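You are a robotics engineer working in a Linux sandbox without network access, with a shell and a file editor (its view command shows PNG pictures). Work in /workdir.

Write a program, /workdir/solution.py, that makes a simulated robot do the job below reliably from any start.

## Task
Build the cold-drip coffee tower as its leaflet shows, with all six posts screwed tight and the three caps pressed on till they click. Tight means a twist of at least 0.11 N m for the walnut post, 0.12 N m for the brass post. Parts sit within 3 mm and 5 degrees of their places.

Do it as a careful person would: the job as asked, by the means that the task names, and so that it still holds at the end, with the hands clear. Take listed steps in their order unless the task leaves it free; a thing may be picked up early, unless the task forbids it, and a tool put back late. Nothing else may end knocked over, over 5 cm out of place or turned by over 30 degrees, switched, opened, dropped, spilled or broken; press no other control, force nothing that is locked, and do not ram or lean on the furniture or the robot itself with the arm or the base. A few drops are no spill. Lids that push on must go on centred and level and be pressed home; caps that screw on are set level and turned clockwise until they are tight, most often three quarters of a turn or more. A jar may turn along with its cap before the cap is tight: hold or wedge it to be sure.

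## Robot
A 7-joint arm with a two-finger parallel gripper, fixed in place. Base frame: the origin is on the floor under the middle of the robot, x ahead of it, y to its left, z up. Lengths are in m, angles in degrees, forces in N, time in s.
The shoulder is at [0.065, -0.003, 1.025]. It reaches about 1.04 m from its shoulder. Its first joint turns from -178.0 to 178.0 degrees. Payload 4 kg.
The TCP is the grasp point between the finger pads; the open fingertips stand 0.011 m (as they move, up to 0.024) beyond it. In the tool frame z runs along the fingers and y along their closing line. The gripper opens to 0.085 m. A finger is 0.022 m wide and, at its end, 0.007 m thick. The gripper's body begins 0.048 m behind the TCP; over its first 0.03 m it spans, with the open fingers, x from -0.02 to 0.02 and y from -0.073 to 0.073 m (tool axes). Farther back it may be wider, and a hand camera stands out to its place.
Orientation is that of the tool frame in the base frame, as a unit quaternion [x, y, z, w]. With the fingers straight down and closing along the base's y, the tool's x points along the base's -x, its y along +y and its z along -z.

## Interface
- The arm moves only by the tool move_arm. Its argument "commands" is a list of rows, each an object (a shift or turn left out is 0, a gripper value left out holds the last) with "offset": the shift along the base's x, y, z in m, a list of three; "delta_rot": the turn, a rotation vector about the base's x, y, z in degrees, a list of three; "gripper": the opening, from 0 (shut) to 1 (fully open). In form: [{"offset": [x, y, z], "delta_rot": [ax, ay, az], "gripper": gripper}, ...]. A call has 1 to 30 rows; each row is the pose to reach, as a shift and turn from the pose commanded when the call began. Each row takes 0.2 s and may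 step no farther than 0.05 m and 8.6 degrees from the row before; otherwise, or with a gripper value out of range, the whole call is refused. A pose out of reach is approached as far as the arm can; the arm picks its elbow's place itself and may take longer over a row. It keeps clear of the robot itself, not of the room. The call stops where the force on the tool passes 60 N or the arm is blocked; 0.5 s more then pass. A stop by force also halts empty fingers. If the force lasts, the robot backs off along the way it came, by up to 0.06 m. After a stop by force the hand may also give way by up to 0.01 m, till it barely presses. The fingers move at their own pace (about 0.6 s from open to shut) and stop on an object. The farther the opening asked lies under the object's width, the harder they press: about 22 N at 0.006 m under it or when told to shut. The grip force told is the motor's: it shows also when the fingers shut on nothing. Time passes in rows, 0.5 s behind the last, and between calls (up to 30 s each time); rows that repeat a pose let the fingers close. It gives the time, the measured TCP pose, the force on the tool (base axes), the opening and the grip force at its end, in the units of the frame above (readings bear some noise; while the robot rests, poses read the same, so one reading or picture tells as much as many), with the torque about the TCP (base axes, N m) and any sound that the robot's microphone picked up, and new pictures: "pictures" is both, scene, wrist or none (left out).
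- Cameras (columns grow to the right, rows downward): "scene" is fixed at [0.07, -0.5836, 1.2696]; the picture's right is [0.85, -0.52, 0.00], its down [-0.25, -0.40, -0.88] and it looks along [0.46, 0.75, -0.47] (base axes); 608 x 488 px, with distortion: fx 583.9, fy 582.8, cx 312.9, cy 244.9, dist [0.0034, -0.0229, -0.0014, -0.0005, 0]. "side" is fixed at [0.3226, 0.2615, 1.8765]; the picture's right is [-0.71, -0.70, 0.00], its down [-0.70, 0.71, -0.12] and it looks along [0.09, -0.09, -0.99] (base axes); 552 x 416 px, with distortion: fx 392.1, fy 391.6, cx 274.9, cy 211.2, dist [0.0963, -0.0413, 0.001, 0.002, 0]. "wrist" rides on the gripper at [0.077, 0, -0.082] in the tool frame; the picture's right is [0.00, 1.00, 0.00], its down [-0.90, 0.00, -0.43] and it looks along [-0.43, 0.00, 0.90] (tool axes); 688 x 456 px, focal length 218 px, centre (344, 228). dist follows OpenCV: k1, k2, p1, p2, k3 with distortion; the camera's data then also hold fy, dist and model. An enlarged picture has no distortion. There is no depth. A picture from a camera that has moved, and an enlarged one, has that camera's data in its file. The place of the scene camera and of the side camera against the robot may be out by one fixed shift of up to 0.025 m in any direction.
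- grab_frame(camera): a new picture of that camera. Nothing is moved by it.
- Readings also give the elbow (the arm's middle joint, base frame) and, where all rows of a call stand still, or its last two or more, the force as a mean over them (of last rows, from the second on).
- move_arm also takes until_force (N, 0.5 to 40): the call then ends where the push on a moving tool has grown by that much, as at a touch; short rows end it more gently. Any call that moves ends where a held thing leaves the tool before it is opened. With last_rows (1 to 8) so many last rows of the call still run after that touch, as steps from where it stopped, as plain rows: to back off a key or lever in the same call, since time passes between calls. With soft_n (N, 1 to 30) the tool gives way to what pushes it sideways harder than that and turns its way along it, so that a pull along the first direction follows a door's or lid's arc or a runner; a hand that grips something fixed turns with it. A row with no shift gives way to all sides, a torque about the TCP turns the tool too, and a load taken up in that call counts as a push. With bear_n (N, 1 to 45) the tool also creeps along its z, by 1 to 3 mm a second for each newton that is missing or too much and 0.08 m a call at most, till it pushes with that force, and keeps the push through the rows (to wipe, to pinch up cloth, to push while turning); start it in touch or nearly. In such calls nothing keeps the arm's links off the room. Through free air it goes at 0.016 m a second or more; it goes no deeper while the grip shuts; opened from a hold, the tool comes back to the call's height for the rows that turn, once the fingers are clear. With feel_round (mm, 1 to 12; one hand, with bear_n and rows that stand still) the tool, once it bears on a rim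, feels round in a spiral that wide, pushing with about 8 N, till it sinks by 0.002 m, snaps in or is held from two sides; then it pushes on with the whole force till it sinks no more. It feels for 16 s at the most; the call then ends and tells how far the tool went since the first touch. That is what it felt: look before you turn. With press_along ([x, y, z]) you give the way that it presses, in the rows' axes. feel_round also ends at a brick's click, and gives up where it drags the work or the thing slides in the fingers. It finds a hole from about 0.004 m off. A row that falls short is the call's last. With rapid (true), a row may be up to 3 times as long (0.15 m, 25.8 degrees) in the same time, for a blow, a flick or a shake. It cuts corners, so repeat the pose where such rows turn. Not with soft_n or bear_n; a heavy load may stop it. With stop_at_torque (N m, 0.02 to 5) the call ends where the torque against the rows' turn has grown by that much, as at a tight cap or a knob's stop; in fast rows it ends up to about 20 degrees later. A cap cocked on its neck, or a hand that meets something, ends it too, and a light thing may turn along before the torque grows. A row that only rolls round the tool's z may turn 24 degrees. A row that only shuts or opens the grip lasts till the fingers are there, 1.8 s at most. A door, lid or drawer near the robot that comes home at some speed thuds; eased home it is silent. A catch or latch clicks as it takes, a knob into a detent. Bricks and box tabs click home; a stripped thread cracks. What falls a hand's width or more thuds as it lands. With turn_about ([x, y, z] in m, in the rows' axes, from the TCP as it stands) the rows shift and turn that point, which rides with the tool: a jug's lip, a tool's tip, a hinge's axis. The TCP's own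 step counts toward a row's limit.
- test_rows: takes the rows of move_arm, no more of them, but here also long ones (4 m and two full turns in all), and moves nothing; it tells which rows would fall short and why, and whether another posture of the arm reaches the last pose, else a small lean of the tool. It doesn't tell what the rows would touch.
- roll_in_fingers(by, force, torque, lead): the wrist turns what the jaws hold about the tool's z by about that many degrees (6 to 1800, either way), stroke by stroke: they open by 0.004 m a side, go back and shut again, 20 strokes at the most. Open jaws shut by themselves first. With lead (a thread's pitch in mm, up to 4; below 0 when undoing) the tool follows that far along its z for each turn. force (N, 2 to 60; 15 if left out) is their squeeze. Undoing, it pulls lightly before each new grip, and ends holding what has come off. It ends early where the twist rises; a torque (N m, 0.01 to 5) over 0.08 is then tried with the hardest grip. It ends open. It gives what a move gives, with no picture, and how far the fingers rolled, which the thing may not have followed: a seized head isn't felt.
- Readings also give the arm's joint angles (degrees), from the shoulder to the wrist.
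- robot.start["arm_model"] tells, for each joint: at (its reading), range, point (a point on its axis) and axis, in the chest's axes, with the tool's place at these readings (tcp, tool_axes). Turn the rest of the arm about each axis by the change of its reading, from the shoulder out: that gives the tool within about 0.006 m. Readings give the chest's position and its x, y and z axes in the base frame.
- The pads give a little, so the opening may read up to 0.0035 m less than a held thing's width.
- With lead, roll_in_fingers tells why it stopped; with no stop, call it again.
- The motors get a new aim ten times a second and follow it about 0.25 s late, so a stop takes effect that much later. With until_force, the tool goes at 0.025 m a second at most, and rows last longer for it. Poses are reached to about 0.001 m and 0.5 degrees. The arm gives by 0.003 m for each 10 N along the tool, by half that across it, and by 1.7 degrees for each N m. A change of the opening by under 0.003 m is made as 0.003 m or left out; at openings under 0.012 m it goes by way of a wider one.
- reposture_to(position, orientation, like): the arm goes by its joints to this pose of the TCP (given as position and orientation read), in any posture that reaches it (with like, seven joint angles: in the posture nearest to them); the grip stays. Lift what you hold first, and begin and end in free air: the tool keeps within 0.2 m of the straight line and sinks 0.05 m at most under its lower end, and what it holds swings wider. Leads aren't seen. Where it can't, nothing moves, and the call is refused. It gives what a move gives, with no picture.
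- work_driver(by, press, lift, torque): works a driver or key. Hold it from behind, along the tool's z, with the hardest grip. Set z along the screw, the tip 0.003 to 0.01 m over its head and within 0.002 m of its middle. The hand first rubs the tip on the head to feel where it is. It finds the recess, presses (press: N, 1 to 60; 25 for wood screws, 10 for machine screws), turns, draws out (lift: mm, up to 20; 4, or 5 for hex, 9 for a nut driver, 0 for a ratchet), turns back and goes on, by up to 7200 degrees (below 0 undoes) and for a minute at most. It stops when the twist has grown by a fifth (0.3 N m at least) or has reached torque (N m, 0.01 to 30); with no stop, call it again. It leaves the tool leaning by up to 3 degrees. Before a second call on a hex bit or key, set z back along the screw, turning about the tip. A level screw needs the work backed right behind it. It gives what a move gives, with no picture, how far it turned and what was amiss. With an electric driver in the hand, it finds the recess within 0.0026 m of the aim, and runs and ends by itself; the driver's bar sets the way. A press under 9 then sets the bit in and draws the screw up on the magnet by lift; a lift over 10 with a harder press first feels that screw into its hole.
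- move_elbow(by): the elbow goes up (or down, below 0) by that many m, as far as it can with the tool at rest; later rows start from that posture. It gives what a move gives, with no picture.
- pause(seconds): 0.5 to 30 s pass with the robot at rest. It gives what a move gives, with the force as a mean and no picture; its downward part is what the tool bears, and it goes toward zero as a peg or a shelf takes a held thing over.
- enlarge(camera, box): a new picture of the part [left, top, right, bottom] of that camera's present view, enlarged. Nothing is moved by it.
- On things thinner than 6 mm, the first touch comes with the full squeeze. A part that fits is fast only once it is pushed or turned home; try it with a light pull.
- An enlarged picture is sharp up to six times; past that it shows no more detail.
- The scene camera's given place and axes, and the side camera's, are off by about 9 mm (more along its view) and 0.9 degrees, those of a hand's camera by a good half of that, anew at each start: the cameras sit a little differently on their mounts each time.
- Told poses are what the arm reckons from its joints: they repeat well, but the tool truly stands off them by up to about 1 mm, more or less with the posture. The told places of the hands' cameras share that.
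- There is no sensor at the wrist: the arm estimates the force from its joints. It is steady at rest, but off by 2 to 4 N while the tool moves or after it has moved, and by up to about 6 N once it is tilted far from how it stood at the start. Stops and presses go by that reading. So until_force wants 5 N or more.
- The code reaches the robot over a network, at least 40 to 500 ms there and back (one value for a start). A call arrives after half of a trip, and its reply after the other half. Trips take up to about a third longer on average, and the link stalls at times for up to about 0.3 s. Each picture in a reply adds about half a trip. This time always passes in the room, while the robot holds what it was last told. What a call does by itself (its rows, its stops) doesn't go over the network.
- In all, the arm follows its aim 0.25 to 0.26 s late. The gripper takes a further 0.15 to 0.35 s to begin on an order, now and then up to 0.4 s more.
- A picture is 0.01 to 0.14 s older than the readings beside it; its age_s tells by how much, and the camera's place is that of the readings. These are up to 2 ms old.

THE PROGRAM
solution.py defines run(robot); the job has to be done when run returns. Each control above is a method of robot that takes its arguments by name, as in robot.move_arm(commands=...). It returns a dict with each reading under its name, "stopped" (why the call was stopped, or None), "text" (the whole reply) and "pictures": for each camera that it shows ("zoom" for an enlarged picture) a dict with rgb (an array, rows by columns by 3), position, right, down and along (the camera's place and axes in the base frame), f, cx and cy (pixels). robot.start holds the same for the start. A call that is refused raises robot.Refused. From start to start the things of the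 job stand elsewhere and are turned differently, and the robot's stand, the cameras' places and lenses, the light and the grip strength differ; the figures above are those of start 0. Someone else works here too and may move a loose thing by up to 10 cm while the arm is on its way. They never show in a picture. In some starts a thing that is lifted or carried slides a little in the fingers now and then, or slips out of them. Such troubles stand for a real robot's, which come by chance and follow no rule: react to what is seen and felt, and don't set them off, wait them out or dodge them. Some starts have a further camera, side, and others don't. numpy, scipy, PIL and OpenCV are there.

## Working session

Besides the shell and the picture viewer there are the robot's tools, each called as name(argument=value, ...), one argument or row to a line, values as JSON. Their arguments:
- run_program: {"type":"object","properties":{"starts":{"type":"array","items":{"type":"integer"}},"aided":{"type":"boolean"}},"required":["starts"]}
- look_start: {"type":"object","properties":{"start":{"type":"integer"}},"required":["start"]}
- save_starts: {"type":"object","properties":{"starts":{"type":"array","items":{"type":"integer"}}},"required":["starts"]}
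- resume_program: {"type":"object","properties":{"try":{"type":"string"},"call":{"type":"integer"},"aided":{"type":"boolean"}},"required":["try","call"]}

Start 0 reads:
time: 0.0
position: [0.2763, 0.3684, 1.0475]
orientation: [0.0, 1.0, 0.001, 0.001]
force: [0.0, 0.0, 0.0]
moment: [0.0, 0.0, 0.0]
width: 0.0853
finger_force: 0.1
joint angles: [57.6, 16.7, -2.5, 86.4, 0.7, 76.8, 119.9]
elbow: [0.1292, 0.0988, 1.428]
chest position: [0.0001, -0.0001, 1.0249]
chest axes: [[1.0, 0.0, 0.0], [0.0, 1.0, 0.0], [0.0, 0.0, 1.0]]
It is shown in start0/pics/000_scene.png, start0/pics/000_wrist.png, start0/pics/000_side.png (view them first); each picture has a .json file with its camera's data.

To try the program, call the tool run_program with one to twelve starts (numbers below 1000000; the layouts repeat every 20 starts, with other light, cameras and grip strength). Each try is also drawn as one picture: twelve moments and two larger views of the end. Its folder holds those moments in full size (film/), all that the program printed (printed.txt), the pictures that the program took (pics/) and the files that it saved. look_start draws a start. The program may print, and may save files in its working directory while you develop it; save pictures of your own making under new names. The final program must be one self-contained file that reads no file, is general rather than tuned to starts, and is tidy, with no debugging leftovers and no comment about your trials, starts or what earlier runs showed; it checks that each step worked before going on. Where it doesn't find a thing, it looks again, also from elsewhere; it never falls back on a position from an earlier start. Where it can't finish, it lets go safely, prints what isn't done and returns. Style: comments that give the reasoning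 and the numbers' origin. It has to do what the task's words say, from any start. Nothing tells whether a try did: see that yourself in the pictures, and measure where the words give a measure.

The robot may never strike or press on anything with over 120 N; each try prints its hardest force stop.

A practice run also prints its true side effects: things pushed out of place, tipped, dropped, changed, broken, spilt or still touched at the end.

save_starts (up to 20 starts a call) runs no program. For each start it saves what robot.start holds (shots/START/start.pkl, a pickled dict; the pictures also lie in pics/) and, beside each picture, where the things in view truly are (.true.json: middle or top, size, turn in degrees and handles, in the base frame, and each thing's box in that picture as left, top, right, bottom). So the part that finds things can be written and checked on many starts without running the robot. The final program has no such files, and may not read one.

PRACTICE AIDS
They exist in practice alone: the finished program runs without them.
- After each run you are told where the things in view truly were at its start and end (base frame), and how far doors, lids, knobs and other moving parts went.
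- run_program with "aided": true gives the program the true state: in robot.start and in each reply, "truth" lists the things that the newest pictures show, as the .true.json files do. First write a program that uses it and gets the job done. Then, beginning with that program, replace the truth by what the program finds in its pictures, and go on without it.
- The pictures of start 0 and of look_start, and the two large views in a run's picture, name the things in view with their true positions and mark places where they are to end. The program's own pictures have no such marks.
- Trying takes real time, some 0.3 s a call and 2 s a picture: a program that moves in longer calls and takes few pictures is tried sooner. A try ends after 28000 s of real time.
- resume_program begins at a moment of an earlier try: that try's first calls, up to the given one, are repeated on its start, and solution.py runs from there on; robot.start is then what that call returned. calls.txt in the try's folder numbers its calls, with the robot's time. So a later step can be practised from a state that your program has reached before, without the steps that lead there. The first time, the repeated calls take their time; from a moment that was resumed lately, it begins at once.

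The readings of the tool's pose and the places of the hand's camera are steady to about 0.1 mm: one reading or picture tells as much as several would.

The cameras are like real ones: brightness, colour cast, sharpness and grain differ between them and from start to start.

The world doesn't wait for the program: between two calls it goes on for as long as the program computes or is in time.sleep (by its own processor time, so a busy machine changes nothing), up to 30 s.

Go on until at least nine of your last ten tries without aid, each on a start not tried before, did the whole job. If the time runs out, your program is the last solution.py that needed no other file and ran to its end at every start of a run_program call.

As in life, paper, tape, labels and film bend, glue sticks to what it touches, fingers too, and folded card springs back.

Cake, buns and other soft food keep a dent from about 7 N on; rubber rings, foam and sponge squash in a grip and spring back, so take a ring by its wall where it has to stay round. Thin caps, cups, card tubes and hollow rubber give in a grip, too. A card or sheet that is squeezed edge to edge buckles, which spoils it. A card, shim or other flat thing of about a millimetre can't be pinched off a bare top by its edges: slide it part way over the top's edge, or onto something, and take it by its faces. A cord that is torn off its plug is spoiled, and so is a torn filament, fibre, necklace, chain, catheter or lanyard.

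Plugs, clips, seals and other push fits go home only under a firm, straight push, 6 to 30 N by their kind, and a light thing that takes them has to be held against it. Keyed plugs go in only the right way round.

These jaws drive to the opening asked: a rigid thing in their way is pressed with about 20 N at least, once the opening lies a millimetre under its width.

```bash
cd /workdir; ls -laR . | head -60; nproc; free -g; python3 -V
```

```text
.:
total 16
drwxr-xr-x  4 agent agent 4096 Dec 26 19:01 .
drwxr-xr-x 22 root  root  4096 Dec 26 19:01 ..
drwxr-xr-x  2 agent agent 4096 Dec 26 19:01 pics
drwxr-xr-x  3 agent agent 4096 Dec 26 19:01 start0

./pics:
total 8
drwxr-xr-x 2 agent agent 4096 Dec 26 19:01 .
drwxr-xr-x 4 agent agent 4096 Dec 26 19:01 ..

./start0:
total 12
drwxr-xr-x 3 agent agent 4096 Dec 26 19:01 .
drwxr-xr-x 4 agent agent 4096 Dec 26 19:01 ..
drwxr-xr-x 2 agent agent 4096 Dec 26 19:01 pics

./start0/pics:
total 1420
drwxr-xr-x 2 agent agent   4096 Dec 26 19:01 .
drwxr-xr-x 3 agent agent   4096 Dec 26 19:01 ..
-rw-r--r-- 1 agent agent    277 Jan  1  1970 000_scene.json
-rw-r--r-- 1 agent agent 498493 Jan  1  1970 000_scene.png
-rw-r--r-- 1 agent agent    274 Jan  1  1970 000_side.json
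-rw-r--r-- 1 agent agent 402921 Jan  1  1970 000_side.png
-rw-r--r-- 1 agent agent    194 Jan  1  1970 000_wrist.json
-rw-r--r-- 1 agent agent 527270 Jan  1  1970 000_wrist.png
2
               total        used        free      shared  buff/cache   available
Mem:               3           0           3           0           0           3
Swap:              0           0           0
Python 3.13.15
```

View /workdir/start0/pics/000_scene.png

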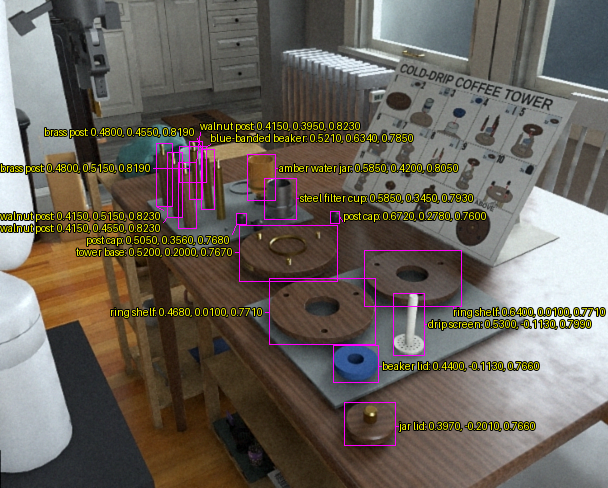

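View /workdir/start0/pics/000_wrist.png

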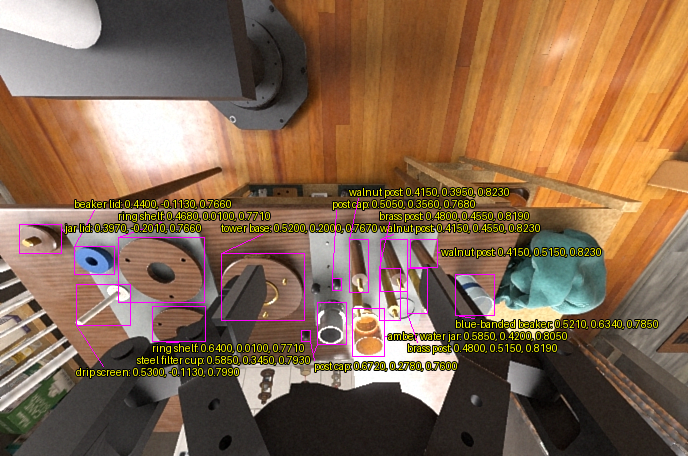

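View /workdir/start0/pics/000_side.png

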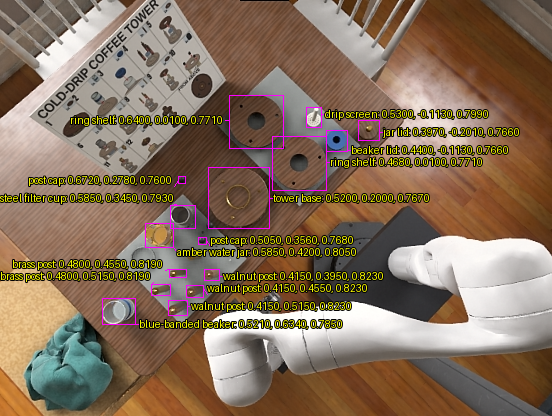

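save_starts(
  starts=[0,1,2,3,4,5,6,7,8,9,10,11,12,13,14,15,16,17,18,19],
)

```text
shots/0: start.pkl, pics/000_scene.true.json, pics/000_wrist.true.json, pics/000_side.true.json
shots/1: start.pkl, pics/000_scene.true.json, pics/000_wrist.true.json, pics/000_side.true.json
shots/2: start.pkl, pics/000_scene.true.json, pics/000_wrist.true.json, pics/000_side.true.json
shots/3: start.pkl, pics/000_scene.true.json, pics/000_wrist.true.json, pics/000_side.true.json
shots/4: start.pkl, pics/000_scene.true.json, pics/000_wrist.true.json, pics/000_side.true.json
shots/5: start.pkl, pics/000_scene.true.json, pics/000_wrist.true.json, pics/000_side.true.json
shots/6: start.pkl, pics/000_scene.true.json, pics/000_wrist.true.json, pics/000_side.true.json
shots/7: start.pkl, pics/000_scene.true.json, pics/000_wrist.true.json, pics/000_side.true.json
shots/8: start.pkl, pics/000_scene.true.json, pics/000_wrist.true.json, pics/000_side.true.json
shots/9: start.pkl, pics/000_scene.true.json, pics/000_wrist.true.json, pics/000_side.true.json
shots/10: start.pkl, pics/000_scene.true.json, pics/000_wrist.true.json, pics/000_side.true.json
shots/11: start.pkl, pics/000_scene.true.json, pics/000_wrist.true.json, pics/000_side.true.json
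shots/12: start.pkl, pics/000_scene.true.json, pics/000_wrist.true.json, pics/000_side.true.json
shots/13: start.pkl, pics/000_scene.true.json, pics/000_wrist.true.json, pics/000_side.true.json
shots/14: start.pkl, pics/000_scene.true.json, pics/000_wrist.true.json, pics/000_side.true.json
shots/15: start.pkl, pics/000_scene.true.json, pics/000_wrist.true.json, pics/000_side.true.json
shots/16: start.pkl, pics/000_scene.true.json, pics/000_wrist.true.json, pics/000_side.true.json
shots/17: start.pkl, pics/000_scene.true.json, pics/000_wrist.true.json, pics/000_side.true.json
shots/18: start.pkl, pics/000_scene.true.json, pics/000_wrist.true.json, pics/000_side.true.json
shots/19: start.pkl, pics/000_scene.true.json, pics/000_wrist.true.json, pics/000_side.true.json
```

```bash
cd /workdir; cat start0/pics/*.json; ls -R shots | head -40; python3 -c "
import numpy, scipy, cv2, PIL; print(numpy.__version__, scipy.__version__, cv2.__version__, PIL.__version__)"; pip list 2>/dev/null
```

```text
{"position": [0.07, -0.5836, 1.2696], "right": [0.8514, -0.5246, 0.0], "down": [-0.2478, -0.4022, -0.8814], "along": [0.4623, 0.7504, -0.4724], "f": 583.9, "cx": 312.9, "cy": 244.9, "fy": 582.8, "dist": [0.0034, -0.0229, -0.0014, -0.0005, 0], "model": "radial", "age_s": 0.092}{"position": [0.3226, 0.2615, 1.8765], "right": [-0.7124, -0.7017, 0.0], "down": [-0.6965, 0.7071, -0.1222], "along": [0.0857, -0.087, -0.9925], "f": 392.1, "cx": 274.9, "cy": 211.2, "fy": 391.6, "dist": [0.0963, -0.0413, 0.001, 0.002, 0], "model": "radial", "age_s": 0.041}{"position": [0.199, 0.3692, 1.1278], "right": [0.0001, 1.0, 0.0012], "down": [0.9022, -0.0005, 0.4313], "along": [0.4313, 0.0011, -0.9022], "f": 218.1, "cx": 344.0, "cy": 228.0, "age_s": 0.038}shots:
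0
1
10
11
12
13
14
15
16
17
18
19
2
3
4
5
6
7
8
9

shots/0:
pics
start.pkl

shots/0/pics:
000_scene.json
000_scene.png
000_scene.true.json
000_side.json
000_side.png
000_side.true.json
000_wrist.json
000_wrist.png
000_wrist.true.json

shots/1:
pics
start.pkl
2.3.5 1.16.1 4.12.0 12.3.0
```

```bash
cd /workdir; cat shots/0/pics/000_side.true.json; echo; python3 -c "
import pickle
d=pickle.load(open('shots/0/start.pkl','rb'))
for k,v in d.items():
    if k=='pictures':
        for c,p in v.items(): print(c,{a:(b if a!='rgb' else b.shape) for a,b in p.items()})
    else: print(k,':',v)
"
```

```text
{"time_s": 0.0, "things": [{"name": "tower base", "centre": [0.52, 0.2, 0.767], "size": [0.17, 0.17, 0.034], "yaw": -90.0, "tilt": 0, "foot_top_z": [0.75, 0.784], "box": [208, 167, 269, 228]}, {"name": "ring shelf", "centre": [0.468, 0.01, 0.771], "size": [0.154, 0.154, 0.01], "yaw": -90.0, "tilt": 0, "foot_top_z": [0.766, 0.776], "box": [272, 136, 326, 190]}, {"name": "ring shelf", "centre": [0.64, 0.01, 0.771], "size": [0.154, 0.154, 0.01], "yaw": -90.0, "tilt": 0, "foot_top_z": [0.766, 0.776], "box": [229, 95, 283, 148]}, {"name": "blue-banded beaker", "centre": [0.521, 0.634, 0.785], "size": [0.058, 0.058, 0.07], "yaw": 168.0, "tilt": 0, "foot_top_z": [0.75, 0.82], "box": [102, 298, 135, 324]}, {"name": "beaker lid", "centre": [0.44, -0.113, 0.766], "size": [0.058, 0.058, 0.017], "yaw": -90.0, "tilt": 0, "foot_top_z": [0.758, 0.775], "box": [326, 130, 347, 151]}, {"name": "steel filter cup", "centre": [0.585, 0.345, 0.793], "size": [0.062, 0.062, 0.07], "yaw": -90.0, "tilt": 0, "foot_top_z": [0.758, 0.828], "box": [170, 205, 195, 228]}, {"name": "drip screen", "centre": [0.53, -0.113, 0.799], "size": [0.042, 0.042, 0.083], "yaw": -90.0, "tilt": 0, "foot_top_z": [0.758, 0.841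], "box": [306, 107, 321, 127]}, {"name": "amber water jar", "centre": [0.585, 0.42, 0.805], "size": [0.062, 0.062, 0.095], "yaw": -90.0, "tilt": 0, "foot_top_z": [0.758, 0.853], "box": [145, 223, 173, 247]}, {"name": "jar lid", "centre": [0.397, -0.201, 0.766], "size": [0.058, 0.058, 0.032], "yaw": -18.0, "tilt": 0, "foot_top_z": [0.75, 0.782], "box": [358, 120, 379, 140]}, {"name": "walnut post", "centre": [0.415, 0.515, 0.823], "size": [0.024, 0.024, 0.13], "yaw": -90.0, "tilt": 0, "foot_top_z": [0.758, 0.888], "box": [168, 300, 187, 315]}, {"name": "brass post", "centre": [0.48, 0.515, 0.819], "size": [0.018, 0.018, 0.123], "yaw": -90.0, "tilt": 0, "foot_top_z": [0.758, 0.881], "box": [151, 284, 170, 295]}, {"name": "post cap", "centre": [0.672, 0.278, 0.76], "size": [0.019, 0.019, 0.02], "yaw": -72.0, "tilt": 0, "foot_top_z": [0.75, 0.77], "box": [178, 176, 185, 183]}, {"name": "walnut post", "centre": [0.415, 0.455, 0.823], "size": [0.024, 0.024, 0.13], "yaw": -90.0, "tilt": 0, "foot_top_z": [0.758, 0.888], "box": [186, 285, 203, 297]}, {"name": "brass post", "centre": [0.48, 0.455, 0.819], "size": [0.018, 0.018, 0.123], "yaw": -90.0, "tilt": 0, "foot_top_z": [0.758, 0.881], "box": [169, 269, 186, 277]}, {"name": "post cap", "centre": [0.505, 0.356, 0.768], "size": [0.019, 0.019, 0.02], "yaw": -28.0, "tilt": 0, "foot_top_z": [0.758, 0.778], "box": [198, 237, 206, 244]}, {"name": "walnut post", "centre": [0.415, 0.395, 0.823], "size": [0.024, 0.024, 0.13], "yaw": -90.0, "tilt": 0, "foot_top_z": [0.758, 0.888], "box": [204, 269, 219, 280]}]}
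stopped : None
text : time: 0.0
position: [0.2763, 0.3684, 1.0475]
orientation: [0.0, 1.0, 0.001, 0.001]
force: [0.0, 0.0, 0.0]
moment: [0.0, 0.0, 0.0]
width: 0.0853
finger_force: 0.1
joint angles: [57.6, 16.7, -2.5, 86.4, 0.7, 76.8, 119.9]
elbow: [0.1292, 0.0988, 1.428]
chest position: [0.0001, -0.0001, 1.0249]
chest axes: [[1.0, 0.0, 0.0], [0.0, 1.0, 0.0], [0.0, 0.0, 1.0]]
time : 0.0
position : [0.2763, 0.3684, 1.0475]
orientation : [0.0, 1.0, 0.001, 0.001]
force : [0.0, 0.0, 0.0]
moment : [0.0, 0.0, 0.0]
width : 0.0853
finger_force : 0.1
joint angles : [57.6, 16.7, -2.5, 86.4, 0.7, 76.8, 119.9]
elbow : [0.1292, 0.0988, 1.428]
chest position : [0.0001, -0.0001, 1.0249]
chest axes : [[1.0, 0.0, 0.0], [0.0, 1.0, 0.0], [0.0, 0.0, 1.0]]
scene {'position': array([ 0.07  , -0.5836,  1.2696]), 'right': array([ 0.8514, -0.5246,  0.    ]), 'down': array([-0.2478, -0.4022, -0.8814]), 'along': array([ 0.4623,  0.7504, -0.4724]), 'f': 583.9, 'cx': 312.9, 'cy': 244.9, 'fy': 582.8, 'dist': array([ 0.0034, -0.0229, -0.0014, -0.0005,  0.    ]), 'model': 'radial', 'age_s': 0.092, 'rgb': (488, 608, 3)}
wrist {'position': array([0.199 , 0.3692, 1.1278]), 'right': array([1.0e-04, 1.0e+00, 1.2e-03]), 'down': array([ 9.022e-01, -5.000e-04,  4.313e-01]), 'along': array([ 0.4313,  0.0011, -0.9022]), 'f': 218.1, 'cx': 344.0, 'cy': 228.0, 'age_s': 0.038, 'rgb': (456, 688, 3)}
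side {'position': array([0.3226, 0.2615, 1.8765]), 'right': array([-0.7124, -0.7017,  0.    ]), 'down': array([-0.6965,  0.7071, -0.1222]), 'along': array([ 0.0857, -0.087 , -0.9925]), 'f': 392.1, 'cx': 274.9, 'cy': 211.2, 'fy': 391.6, 'dist': array([ 0.0963, -0.0413,  0.001 ,  0.002 ,  0.    ]), 'model': 'radial', 'age_s': 0.041, 'rgb': (416, 552, 3)}
arm_model : {'at': [57.59, 16.7, -2.49, 86.4, 0.74, 76.81, 119.9], 'range': [[-175.0, 175.0], [-126.0, 126.0], [-175.0, 175.0], [2.0, 145.0], [-175.0, 175.0], [-117.0, 117.0], [-175.0, 175.0]], 'point': [[0.06, 0.0, -0.1284], [0.0645, -0.0029, 0.0], [0.1023, 0.0447, 0.2015], [0.1292, 0.099, 0.4031], [0.2248, 0.2782, 0.356], [0.276, 0.3678, 0.332], [0.276, 0.3681, 0.1646]], 'axis': [[0.0, 0.0, 1.0], [-0.8442, 0.536, 0.0], [-0.154, -0.2426, -0.9578], [-0.8657, 0.5004, 0.0125], [-0.485, -0.8447, 0.2263], [-0.8672, 0.4979, -0.0001], [-0.0011, -0.0016, 1.0]], 'slides': [False, False, False, False, False, False, False], 'tcp': [0.2762, 0.3684, 0.0225], 'tool_axes': [[-1.0, -0.0007, -0.0011], [-0.0007, 1.0, 0.0016], [0.0011, 0.0016, -1.0]]}
```

```bash
cd /workdir; cat > solution.py <<'E'
import numpy as np
from PIL import Image
def run(robot):
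    r = robot.enlarge(camera="scene", box=[335,50,585,275])
    print(r['text'])
    for b in ([380,50,500,150],[470,70,590,170],[340,130,460,230],[430,160,550,270],[130,120,350,260],[230,210,470,400]):
        r = robot.enlarge(camera="scene", box=b)
    r = robot.enlarge(camera="side", box=[20,0,240,190])
    r = robot.enlarge(camera="side", box=[90,150,290,340])
    r = robot.enlarge(camera="side", box=[200,60,400,240])
    print({k:(v if k!='rgb' else v.shape) for k,v in r['pictures']['zoom'].items()})
    print(r.keys())
E
```

```text
(no output)
```

run_program(
  starts=[0],
  aided=true,
)

```text
start 0: the program ran to its end; ended at 6 s after 10 calls; force stops 0; side effects: none; picture: runs/002_start0/film.png
truly, at the start (base frame, m): tower base middle [0.52, 0.2, 0.767], turned -90.0 degrees; ring shelf middle [0.468, 0.01, 0.771], turned -90.0 degrees; ring shelf middle [0.64, 0.01, 0.771], turned -90.0 degrees; blue-banded beaker middle [0.521, 0.634, 0.785], turned 168.0 degrees; beaker lid middle [0.44, -0.113, 0.766], turned -90.0 degrees; steel filter cup middle [0.585, 0.345, 0.793], turned -90.0 degrees; drip screen middle [0.53, -0.113, 0.799], turned -90.0 degrees; amber water jar middle [0.585, 0.42, 0.805], turned -90.0 degrees; jar lid middle [0.397, -0.201, 0.766], turned -18.0 degrees; walnut post middle [0.415, 0.515, 0.823], turned -90.0 degrees; brass post middle [0.48, 0.515, 0.819], turned -90.0 degrees; post cap middle [0.672, 0.278, 0.76], turned -72.0 degrees; walnut post middle [0.415, 0.455, 0.823], turned -90.0 degrees; brass post middle [0.48, 0.455, 0.819], turned -90.0 degrees; post cap middle [0.505, 0.356, 0.768], turned -28.0 degrees; walnut post middle [0.415, 0.395, 0.823], turned -90.0 degrees
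truly, at the end (base frame, m): tower base middle [0.52, 0.2, 0.767], turned -90.0 degrees; ring shelf middle [0.468, 0.01, 0.771], turned -90.0 degrees; ring shelf middle [0.64, 0.01, 0.771], turned -90.0 degrees; blue-banded beaker middle [0.521, 0.634, 0.785], turned 168.0 degrees; beaker lid middle [0.44, -0.113, 0.766], turned -90.0 degrees; steel filter cup middle [0.585, 0.345, 0.793], turned -90.0 degrees; drip screen middle [0.53, -0.113, 0.799], turned -90.0 degrees; amber water jar middle [0.585, 0.42, 0.805], turned -90.0 degrees; jar lid middle [0.397, -0.201, 0.766], turned -18.0 degrees; walnut post middle [0.415, 0.515, 0.823], turned -90.0 degrees; brass post middle [0.48, 0.515, 0.819], turned -90.0 degrees; post cap middle [0.672, 0.278, 0.76], turned -72.0 degrees; walnut post middle [0.415, 0.455, 0.823], turned -90.0 degrees; brass post middle [0.48, 0.455, 0.819], turned -90.0 degrees; post cap middle [0.505, 0.356, 0.768], turned -28.0 degrees; walnut post middle [0.415, 0.395, 0.823], turned -90.0 degrees
2.16 times; it has an f, cx and cy of its own
{'position': array([0.3226, 0.2615, 1.8765]), 'right': array([-0.7124, -0.7017,  0.    ]), 'down': array([-0.6965,  0.7071, -0.1222]), 'along': array([ 0.0857, -0.087 , -0.9925]), 'f': 917.5, 'cx': 218.6, 'cy': 349.7, 'age_s': 0.071, 'rgb': (417, 552, 3)}
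dict_keys(['stopped', 'text', '2.34 times; it has an f, cx and cy of its own', 'truth', 'pictures'])
```

```bash
cd /workdir; ls -R runs/002_start0; cat runs/002_start0/calls.txt
```

```text
runs/002_start0:
calls.txt
film
film.png
pics
printed.txt
solution.py

runs/002_start0/film:
00_0s.png
01_0s.png
02_0s.png
03_6s.png
04_6s.png
05_6s.png
06_6s.png
07_6s.png
08_6s.png
09_6s.png
10_6s.png
11_6s.png

runs/002_start0/pics:
000_scene.json
000_scene.png
000_side.json
000_side.png
000_wrist.json
000_wrist.png
001_zoom.json
001_zoom.png
002_zoom.json
002_zoom.png
003_zoom.json
003_zoom.png
004_zoom.json
004_zoom.png
005_zoom.json
005_zoom.png
006_zoom.json
006_zoom.png
007_zoom.json
007_zoom.png
008_zoom.json
008_zoom.png
009_zoom.json
009_zoom.png
010_zoom.json
010_zoom.png
1 0.2 s enlarge
2 0.9 s enlarge
3 1.5 s enlarge
4 2.1 s enlarge
5 2.7 s enlarge
6 3.2 s enlarge
7 3.8 s enlarge
8 4.4 s enlarge
9 5.0 s enlarge
10 5.5 s enlarge
```

View /workdir/runs/002_start0/pics/001_zoom.png

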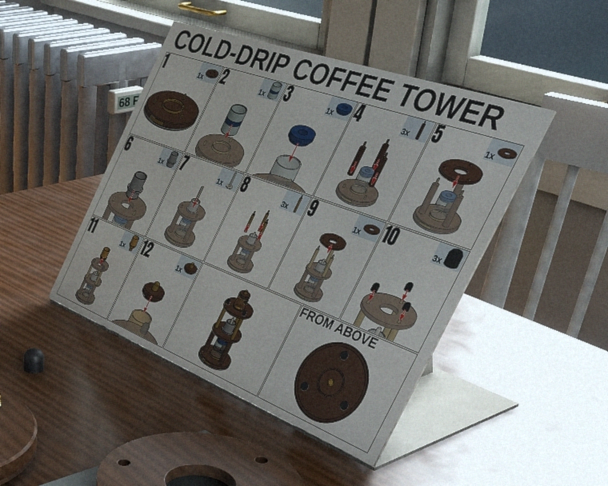

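View /workdir/runs/002_start0/pics/006_zoom.png

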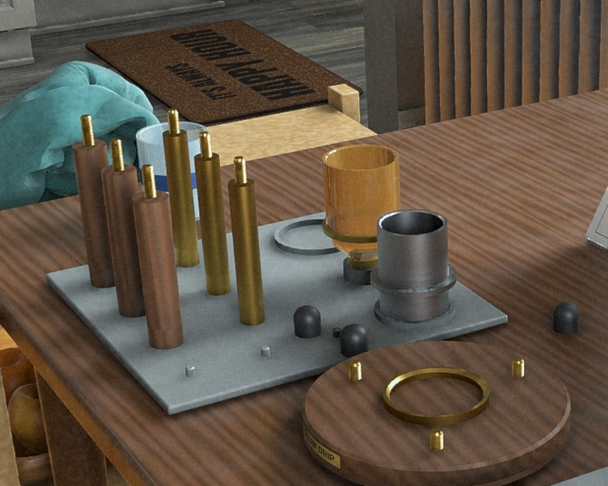

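View /workdir/runs/002_start0/pics/007_zoom.png

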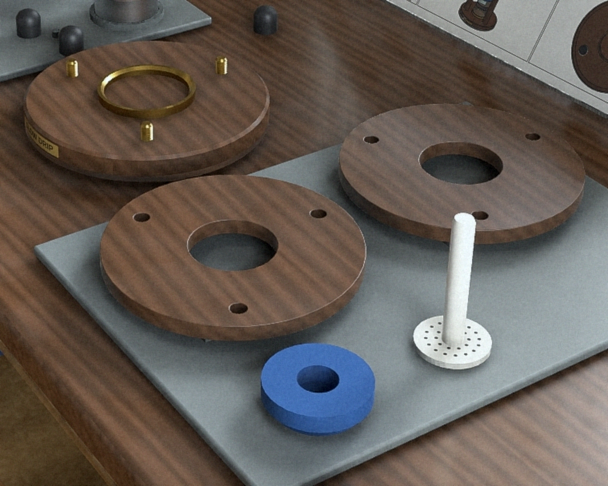

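View /workdir/runs/002_start0/pics/009_zoom.png

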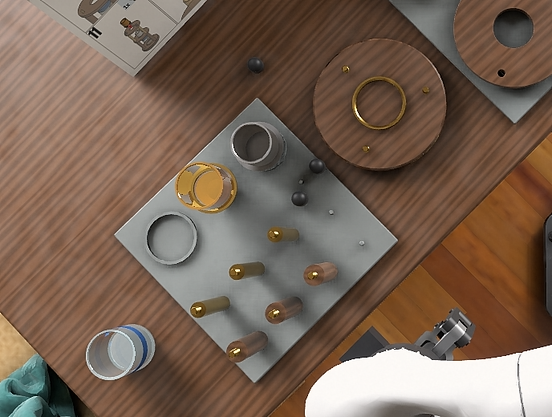

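View /workdir/runs/002_start0/film.png

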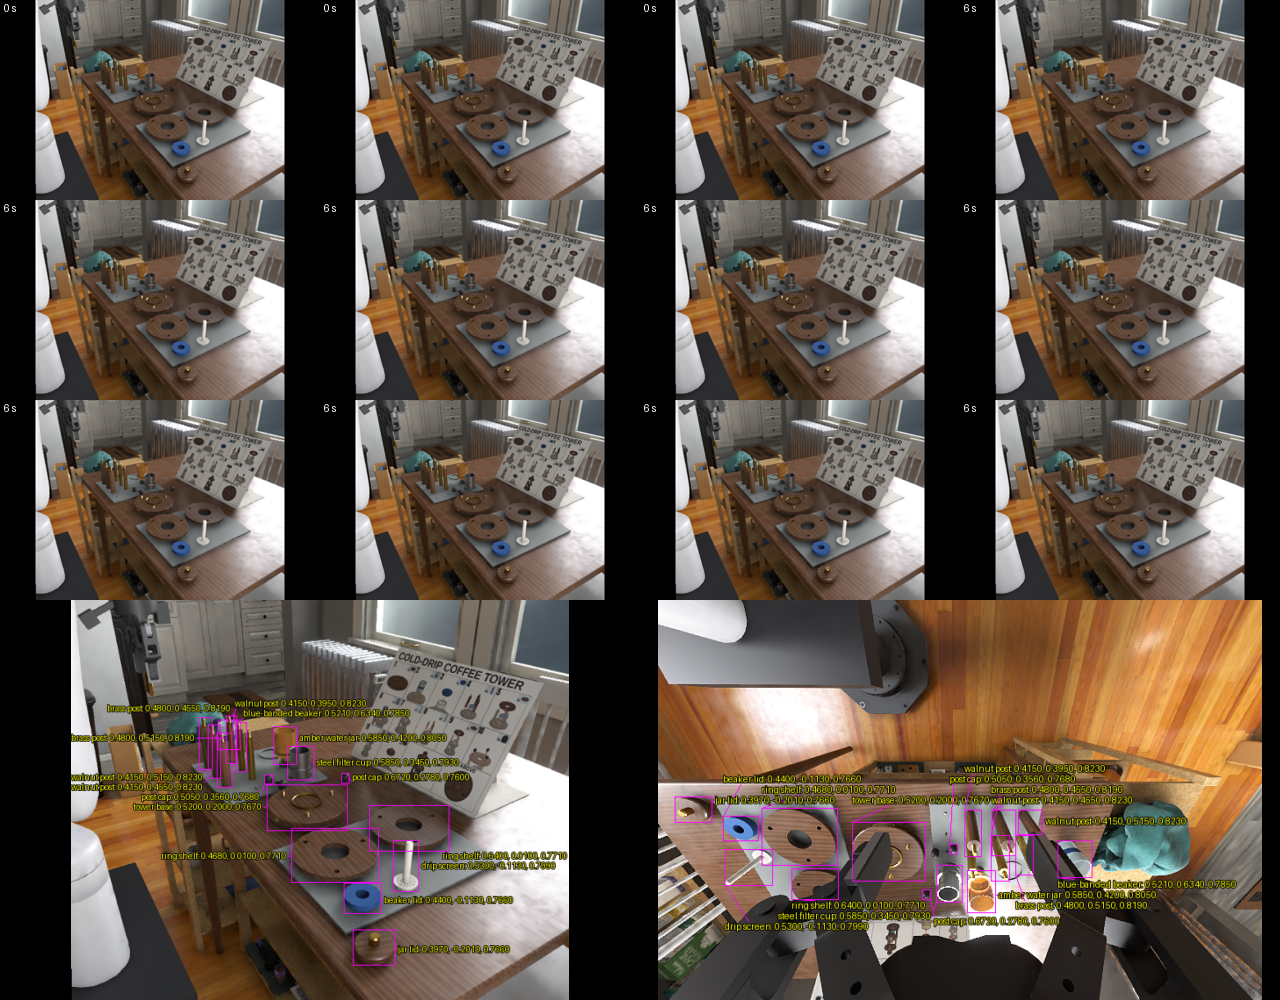

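```bash
cd /workdir; python3 -c "
import json,glob,pickle,numpy as np
from PIL import Image
for cam in ['scene','side','wrist']:
  for h in (0,1):
    ims=[Image.open(f'shots/{s}/pics/000_{cam}.png') for s in range(h*10,h*10+10)]
    W,H=500,400
    M=Image.new('RGB',(W*4,H*3))
    for i,im in enumerate(ims):
        im=im.copy(); im.thumbnail((W,H)); M.paste(im,((i%4)*W,(i//4)*H))
    M.save(f'pics/m_{cam}{h}.png')
for s in range(20):
    d=pickle.load(open(f'shots/{s}/start.pkl','rb'))
    print('START',s,d['position'],d['orientation'],d['chest position'],d['joint angles'],{c:(p['rgb'].shape,np.round(p['position'],2).tolist(),p['f']) for c,p in d['pictures'].items()})
    T={}
    for f in glob.glob(f'shots/{s}/pics/*.true.json'):
        for t in json.load(open(f))['things']:
            T[(t['name'],tuple(t['centre']))]=t
    for k in sorted(T): 
        t=T[k]; 
        if s<4: print('   ',t['name'],t['centre'],t['size'],t['yaw'],t['tilt'],t['foot_top_z'], {a:b for a,b in t.items() if a not in ('name','centre','size','yaw','tilt','foot_top_z','box')})
"
```

```text
START 0 [0.2763, 0.3684, 1.0475] [0.0, 1.0, 0.001, 0.001] [0.0001, -0.0001, 1.0249] [57.6, 16.7, -2.5, 86.4, 0.7, 76.8, 119.9] {'scene': ((488, 608, 3), [0.07, -0.58, 1.27], 583.9), 'wrist': ((456, 688, 3), [0.2, 0.37, 1.13], 218.1), 'side': ((416, 552, 3), [0.32, 0.26, 1.88], 392.1)}
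    amber water jar [0.585, 0.42, 0.805] [0.062, 0.062, 0.095] -90.0 0 [0.758, 0.853] {}
    beaker lid [0.44, -0.113, 0.766] [0.058, 0.058, 0.017] -90.0 0 [0.758, 0.775] {}
    blue-banded beaker [0.521, 0.634, 0.785] [0.058, 0.058, 0.07] 168.0 0 [0.75, 0.82] {}
    brass post [0.48, 0.455, 0.819] [0.018, 0.018, 0.123] -90.0 0 [0.758, 0.881] {}
    brass post [0.48, 0.515, 0.819] [0.018, 0.018, 0.123] -90.0 0 [0.758, 0.881] {}
    drip screen [0.53, -0.113, 0.799] [0.042, 0.042, 0.083] -90.0 0 [0.758, 0.841] {}
    jar lid [0.397, -0.201, 0.766] [0.058, 0.058, 0.032] -18.0 0 [0.75, 0.782] {}
    post cap [0.505, 0.356, 0.768] [0.019, 0.019, 0.02] -28.0 0 [0.758, 0.778] {}
    post cap [0.672, 0.278, 0.76] [0.019, 0.019, 0.02] -72.0 0 [0.75, 0.77] {}
    ring shelf [0.468, 0.01, 0.771] [0.154, 0.154, 0.01] -90.0 0 [0.766, 0.776] {}
    ring shelf [0.64, 0.01, 0.771] [0.154, 0.154, 0.01] -90.0 0 [0.766, 0.776] {}
    steel filter cup [0.585, 0.345, 0.793] [0.062, 0.062, 0.07] -90.0 0 [0.758, 0.828] {}
    tower base [0.52, 0.2, 0.767] [0.17, 0.17, 0.034] -90.0 0 [0.75, 0.784] {}
    walnut post [0.415, 0.395, 0.823] [0.024, 0.024, 0.13] -90.0 0 [0.758, 0.888] {}
    walnut post [0.415, 0.455, 0.823] [0.024, 0.024, 0.13] -90.0 0 [0.758, 0.888] {}
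    walnut post [0.415, 0.515, 0.823] [0.024, 0.024, 0.13] -90.0 0 [0.758, 0.888] {}
START 1 [0.2749, 0.3681, 1.09] [0.001, 1.0, 0.0, 0.0] [-0.0001, 0.0001, 1.0248] [61.0, 15.6, 2.1, 80.0, -0.6, 84.5, 120.9] {'scene': ((488, 608, 3), [0.42, 1.15, 1.16], 613.5), 'wrist': ((456, 688, 3), [0.2, 0.37, 1.17], 218.1), 'side': ((416, 552, 3), [0.39, 0.16, 1.79], 399.5)}
    amber water jar [0.635, 0.47, 0.805] [0.062, 0.062, 0.095] -90.0 0 [0.758, 0.853] {}
    beaker lid [0.49, -0.063, 0.766] [0.058, 0.058, 0.017] -90.0 0 [0.758, 0.775] {}
    blue-banded beaker [0.618, 0.681, 0.785] [0.058, 0.058, 0.07] 13.0 0 [0.75, 0.82] {}
    brass post [0.53, 0.505, 0.819] [0.018, 0.018, 0.123] -90.0 0 [0.758, 0.881] {}
    brass post [0.53, 0.565, 0.819] [0.018, 0.018, 0.123] -90.0 0 [0.758, 0.881] {}
    drip screen [0.58, -0.063, 0.799] [0.042, 0.042, 0.083] -90.0 0 [0.758, 0.841] {}
    jar lid [0.675, -0.063, 0.774] [0.058, 0.058, 0.032] -90.0 0 [0.758, 0.79] {}
    post cap [0.515, 0.39, 0.768] [0.019, 0.019, 0.02] 0.0 0 [0.758, 0.778] {}
    post cap [0.719, 0.228, 0.76] [0.019, 0.019, 0.02] 79.0 0 [0.75, 0.77] {}
    ring shelf [0.518, 0.06, 0.771] [0.154, 0.154, 0.01] -90.0 0 [0.766, 0.776] {}
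    ring shelf [0.69, 0.06, 0.771] [0.154, 0.154, 0.01] -90.0 0 [0.766, 0.776] {}
    steel filter cup [0.635, 0.395, 0.793] [0.062, 0.062, 0.07] -90.0 0 [0.758, 0.828] {}
    tower base [0.57, 0.25, 0.767] [0.17, 0.17, 0.034] -90.0 0 [0.75, 0.784] {}
    walnut post [0.465, 0.445, 0.823] [0.024, 0.024, 0.13] -90.0 0 [0.758, 0.888] {}
    walnut post [0.465, 0.505, 0.823] [0.024, 0.024, 0.13] -90.0 0 [0.758, 0.888] {}
    walnut post [0.465, 0.565, 0.823] [0.024, 0.024, 0.13] -90.0 0 [0.758, 0.888] {}
START 2 [0.4519, 0.0128, 1.0358] [0.001, 1.0, 0.001, 0.0] [-0.0, -0.0, 1.0249] [127.8, -45.7, 79.8, 95.8, 44.8, 93.1, 130.8] {'scene': ((488, 608, 3), [0.13, -0.56, 1.06], 581.7), 'wrist': ((456, 688, 3), [0.37, 0.01, 1.12], 218.1), 'side': ((416, 552, 3), [0.43, -0.07, 1.79], 402.7)}
    amber water jar [0.635, 0.42, 0.805] [0.062, 0.062, 0.095] -90.0 0 [0.758, 0.853] {}
    beaker lid [0.49, -0.113, 0.766] [0.058, 0.058, 0.017] -90.0 0 [0.758, 0.775] {}
    blue-banded beaker [0.654, 0.632, 0.785] [0.058, 0.058, 0.07] -22.0 0 [0.75, 0.82] {}
    brass post [0.53, 0.455, 0.819] [0.018, 0.018, 0.123] -90.0 0 [0.758, 0.881] {}
    brass post [0.53, 0.515, 0.819] [0.018, 0.018, 0.123] -90.0 0 [0.758, 0.881] {}
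    drip screen [0.58, -0.113, 0.799] [0.042, 0.042, 0.083] -90.0 0 [0.758, 0.841] {}
    jar lid [0.675, -0.113, 0.774] [0.058, 0.058, 0.032] -90.0 0 [0.758, 0.79] {}
    post cap [0.438, 0.241, 0.76] [0.019, 0.019, 0.02] 114.0 0 [0.75, 0.77] {}
    post cap [0.522, 0.312, 0.768] [0.019, 0.019, 0.02] 55.0 0 [0.758, 0.778] {}
    ring shelf [0.518, 0.01, 0.771] [0.154, 0.154, 0.01] -90.0 0 [0.766, 0.776] {}
    ring shelf [0.69, 0.01, 0.771] [0.154, 0.154, 0.01] -90.0 0 [0.766, 0.776] {}
    steel filter cup [0.635, 0.345, 0.793] [0.062, 0.062, 0.07] -90.0 0 [0.758, 0.828] {}
    tower base [0.57, 0.2, 0.767] [0.17, 0.17, 0.034] -90.0 0 [0.75, 0.784] {}
    walnut post [0.465, 0.395, 0.823] [0.024, 0.024, 0.13] -90.0 0 [0.758, 0.888] {}
    walnut post [0.465, 0.455, 0.823] [0.024, 0.024, 0.13] -90.0 0 [0.758, 0.888] {}
    walnut post [0.465, 0.515, 0.823] [0.024, 0.024, 0.13] -90.0 0 [0.758, 0.888] {}
START 3 [0.475, 0.2642, 1.0073] [-0.001, 1.0, 0.0, 0.001] [-0.0, -0.0001, 1.0247] [20.4, 28.1, -19.4, 78.3, 9.4, 75.0, 140.0] {'scene': ((488, 608, 3), [0.08, -0.46, 1.15], 663.0), 'wrist': ((456, 688, 3), [0.4, 0.26, 1.09], 218.1), 'side': ((416, 552, 3), [0.46, 0.24, 1.77], 347.7)}
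    amber water jar [0.685, 0.42, 0.805] [0.062, 0.062, 0.095] -90.0 0 [0.758, 0.853] {}
    beaker lid [0.54, -0.113, 0.766] [0.058, 0.058, 0.017] -90.0 0 [0.758, 0.775] {}
    blue-banded beaker [0.685, 0.505, 0.793] [0.058, 0.058, 0.07] -90.0 0 [0.758, 0.828] {}
    brass post [0.58, 0.455, 0.819] [0.018, 0.018, 0.123] -90.0 0 [0.758, 0.881] {}
    brass post [0.58, 0.515, 0.819] [0.018, 0.018, 0.123] -90.0 0 [0.758, 0.881] {}
    drip screen [0.63, -0.113, 0.799] [0.042, 0.042, 0.083] -90.0 0 [0.758, 0.841] {}
    jar lid [0.725, -0.113, 0.774] [0.058, 0.058, 0.032] -90.0 0 [0.758, 0.79] {}
    post cap [0.491, 0.315, 0.768] [0.019, 0.019, 0.02] 106.0 0 [0.758, 0.778] {}
    post cap [0.569, 0.327, 0.768] [0.019, 0.019, 0.02] 119.0 0 [0.758, 0.778] {}
    ring shelf [0.568, 0.01, 0.771] [0.154, 0.154, 0.01] -90.0 0 [0.766, 0.776] {}
    ring shelf [0.74, 0.01, 0.771] [0.154, 0.154, 0.01] -90.0 0 [0.766, 0.776] {}
    steel filter cup [0.685, 0.345, 0.793] [0.062, 0.062, 0.07] -90.0 0 [0.758, 0.828] {}
    tower base [0.62, 0.2, 0.767] [0.17, 0.17, 0.034] -90.0 0 [0.75, 0.784] {}
    walnut post [0.515, 0.395, 0.823] [0.024, 0.024, 0.13] -90.0 0 [0.758, 0.888] {}
    walnut post [0.515, 0.455, 0.823] [0.024, 0.024, 0.13] -90.0 0 [0.758, 0.888] {}
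    walnut post [0.515, 0.515, 0.823] [0.024, 0.024, 0.13] -90.0 0 [0.758, 0.888] {}
START 4 [0.4116, 0.1155, 1.0469] [0.0, 1.0, 0.0, 0.0] [-0.0001, 0.0, 1.0248] [-2.0, 10.6, -24.0, 95.6, 4.4, 74.7, 157.2] {'scene': ((488, 608, 3), [-0.03, -0.5, 1.26], 598.0), 'wrist': ((456, 688, 3), [0.33, 0.11, 1.13], 218.1), 'side': ((416, 552, 3), [0.13, 0.12, 1.75], 496.0)}
START 5 [0.5337, -0.1037, 1.0135] [-0.001, 1.0, -0.001, 0.001] [-0.0, 0.0, 1.025] [10.8, 27.9, 37.5, 80.6, -17.0, 77.1, -152.7] {'scene': ((488, 608, 3), [0.01, -0.53, 1.06], 539.9), 'wrist': ((456, 688, 3), [0.46, -0.1, 1.09], 218.1), 'side': ((416, 552, 3), [0.64, 0.05, 1.78], 377.4)}
START 6 [0.4333, -0.1559, 1.0977] [0.0, 1.0, -0.001, 0.001] [-0.0, -0.0001, 1.0249] [-0.8, 12.9, 28.7, 83.5, -6.2, 85.1, -150.6] {'scene': ((488, 608, 3), [0.11, -0.54, 1.06], 569.8), 'wrist': ((456, 688, 3), [0.36, -0.16, 1.18], 218.1), 'side': ((416, 552, 3), [0.26, 0.11, 1.74], 439.8)}
START 7 [0.4194, -0.3307, 1.0104] [-0.001, 1.0, -0.001, 0.0] [0.0002, -0.0, 1.0248] [-27.2, 26.9, 24.8, 79.9, -11.2, 75.6, -127.6] {'scene': ((488, 608, 3), [0.24, 0.88, 1.19], 576.5), 'wrist': ((456, 688, 3), [0.34, -0.33, 1.09], 218.1), 'side': ((416, 552, 3), [0.22, 0.06, 1.74], 503.3)}
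START 8 [0.5302, 0.0608, 1.0209] [0.0, 1.0, 0.0, 0.001] [-0.0002, 0.0001, 1.0249] [-28.6, 38.7, -67.2, 79.5, 35.4, 84.4, 143.1] {'scene': ((488, 608, 3), [0.01, 0.77, 1.26], 545.6), 'wrist': ((456, 688, 3), [0.45, 0.06, 1.1], 218.1), 'side': ((416, 552, 3), [0.35, 0.28, 1.78], 405.0)}
START 9 [0.5156, -0.1725, 0.9992] [0.0, 1.0, -0.001, 0.0] [-0.0002, 0.0, 1.0248] [4.0, 29.5, 40.5, 82.0, -19.2, 75.5, -142.5] {'scene': ((488, 608, 3), [-0.04, -0.44, 1.12], 663.0), 'wrist': ((456, 688, 3), [0.44, -0.17, 1.08], 218.1), 'side': ((416, 552, 3), [0.24, 0.33, 1.7], 350.5)}
START 10 [0.3435, 0.3498, 1.0615] [0.0, 1.0, 0.0, 0.001] [-0.0, -0.0, 1.0248] [50.9, 19.4, 0.1, 79.9, 0.0, 80.6, 129.2] {'scene': ((488, 608, 3), [0.06, -0.92, 1.41], 663.0), 'wrist': ((456, 688, 3), [0.27, 0.35, 1.14], 218.1), 'side': ((416, 552, 3), [0.43, 0.18, 1.81], 454.3)}
START 11 [0.4489, 0.0987, 1.0418] [0.0, 1.0, 0.0, 0.0] [-0.0, -0.0, 1.025] [-29.4, 25.0, -64.2, 90.3, 22.8, 79.1, 143.0] {'scene': ((488, 608, 3), [0.25, -0.56, 1.19], 590.4), 'wrist': ((456, 688, 3), [0.37, 0.1, 1.12], 218.1), 'side': ((416, 552, 3), [0.18, 0.01, 2.12], 552.0)}
START 12 [0.4817, 0.0379, 1.014] [0.001, 1.0, 0.001, 0.001] [0.0, -0.0001, 1.0249] [-40.6, 45.1, -88.2, 90.1, 45.1, 88.6, 131.7] {'scene': ((488, 608, 3), [0.08, -0.57, 1.26], 663.0), 'wrist': ((456, 688, 3), [0.4, 0.04, 1.09], 218.1), 'side': ((416, 552, 3), [0.69, -0.0, 2.1], 527.2)}
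START 13 [0.4515, 0.0875, 1.0894] [0.0, 1.0, 0.001, 0.0] [0.0, 0.0001, 1.0248] [-33.7, 26.3, -72.1, 83.1, 24.8, 88.4, 142.8] {'scene': ((488, 608, 3), [0.02, -0.45, 1.28], 637.2), 'wrist': ((456, 688, 3), [0.37, 0.09, 1.17], 218.1), 'side': ((416, 552, 3), [0.26, 0.21, 1.82], 342.6)}
START 14 [0.2489, 0.3864, 1.088] [0.001, 1.0, 0.0, 0.0] [0.0001, 0.0002, 1.0248] [65.6, 16.1, 2.6, 79.6, -0.7, 84.2, 116.9] {'scene': ((488, 608, 3), [-0.11, 0.88, 1.06], 523.9), 'wrist': ((456, 688, 3), [0.17, 0.39, 1.17], 218.1), 'side': ((416, 552, 3), [0.23, 0.5, 1.72], 349.7)}
START 15 [0.4222, 0.1823, 1.0476] [0.0, 1.0, 0.0, 0.0] [0.0001, -0.0001, 1.0248] [-0.1, 17.2, -35.9, 89.3, 10.3, 76.8, 143.1] {'scene': ((488, 608, 3), [0.32, -0.63, 1.11], 609.5), 'wrist': ((456, 688, 3), [0.35, 0.18, 1.13], 218.1), 'side': ((416, 552, 3), [0.47, 0.25, 1.76], 346.1)}
START 16 [0.4634, 0.2843, 1.0243] [-0.002, 1.0, 0.001, 0.001] [0.0001, -0.0001, 1.0249] [28.4, 26.8, -10.8, 76.1, 5.0, 77.5, 141.0] {'scene': ((488, 608, 3), [-0.03, -0.53, 1.09], 663.0), 'wrist': ((456, 688, 3), [0.39, 0.28, 1.1], 218.1), 'side': ((416, 552, 3), [0.53, 0.28, 1.87], 349.0)}
START 17 [0.383, -0.2548, 1.0121] [-0.001, 1.0, 0.0, 0.0] [0.0001, -0.0001, 1.025] [-26.0, 16.0, 16.4, 94.5, -4.8, 70.1, -136.6] {'scene': ((488, 608, 3), [0.14, 0.88, 1.23], 566.7), 'wrist': ((456, 688, 3), [0.31, -0.25, 1.09], 218.1), 'side': ((416, 552, 3), [0.32, 0.13, 1.8], 463.1)}
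START 18 [0.2806, 0.3641, 1.0728] [0.001, 1.0, 0.0, 0.0] [0.0, -0.0, 1.0248] [55.6, 16.0, -4.1, 82.7, 1.1, 81.3, 120.2] {'scene': ((488, 608, 3), [0.05, -0.52, 1.18], 628.3), 'wrist': ((456, 688, 3), [0.2, 0.36, 1.15], 218.1), 'side': ((416, 552, 3), [0.15, 0.03, 2.11], 552.0)}
START 19 [0.4557, 0.0627, 1.0519] [0.0, 1.0, 0.001, 0.001] [0.0001, -0.0001, 1.0248] [-37.7, 28.0, -72.1, 89.0, 26.8, 82.5, 144.1] {'scene': ((488, 608, 3), [0.18, -0.65, 1.11], 580.5), 'wrist': ((456, 688, 3), [0.38, 0.06, 1.13], 218.1), 'side': ((416, 552, 3), [0.22, 0.25, 1.7], 362.3)}
```

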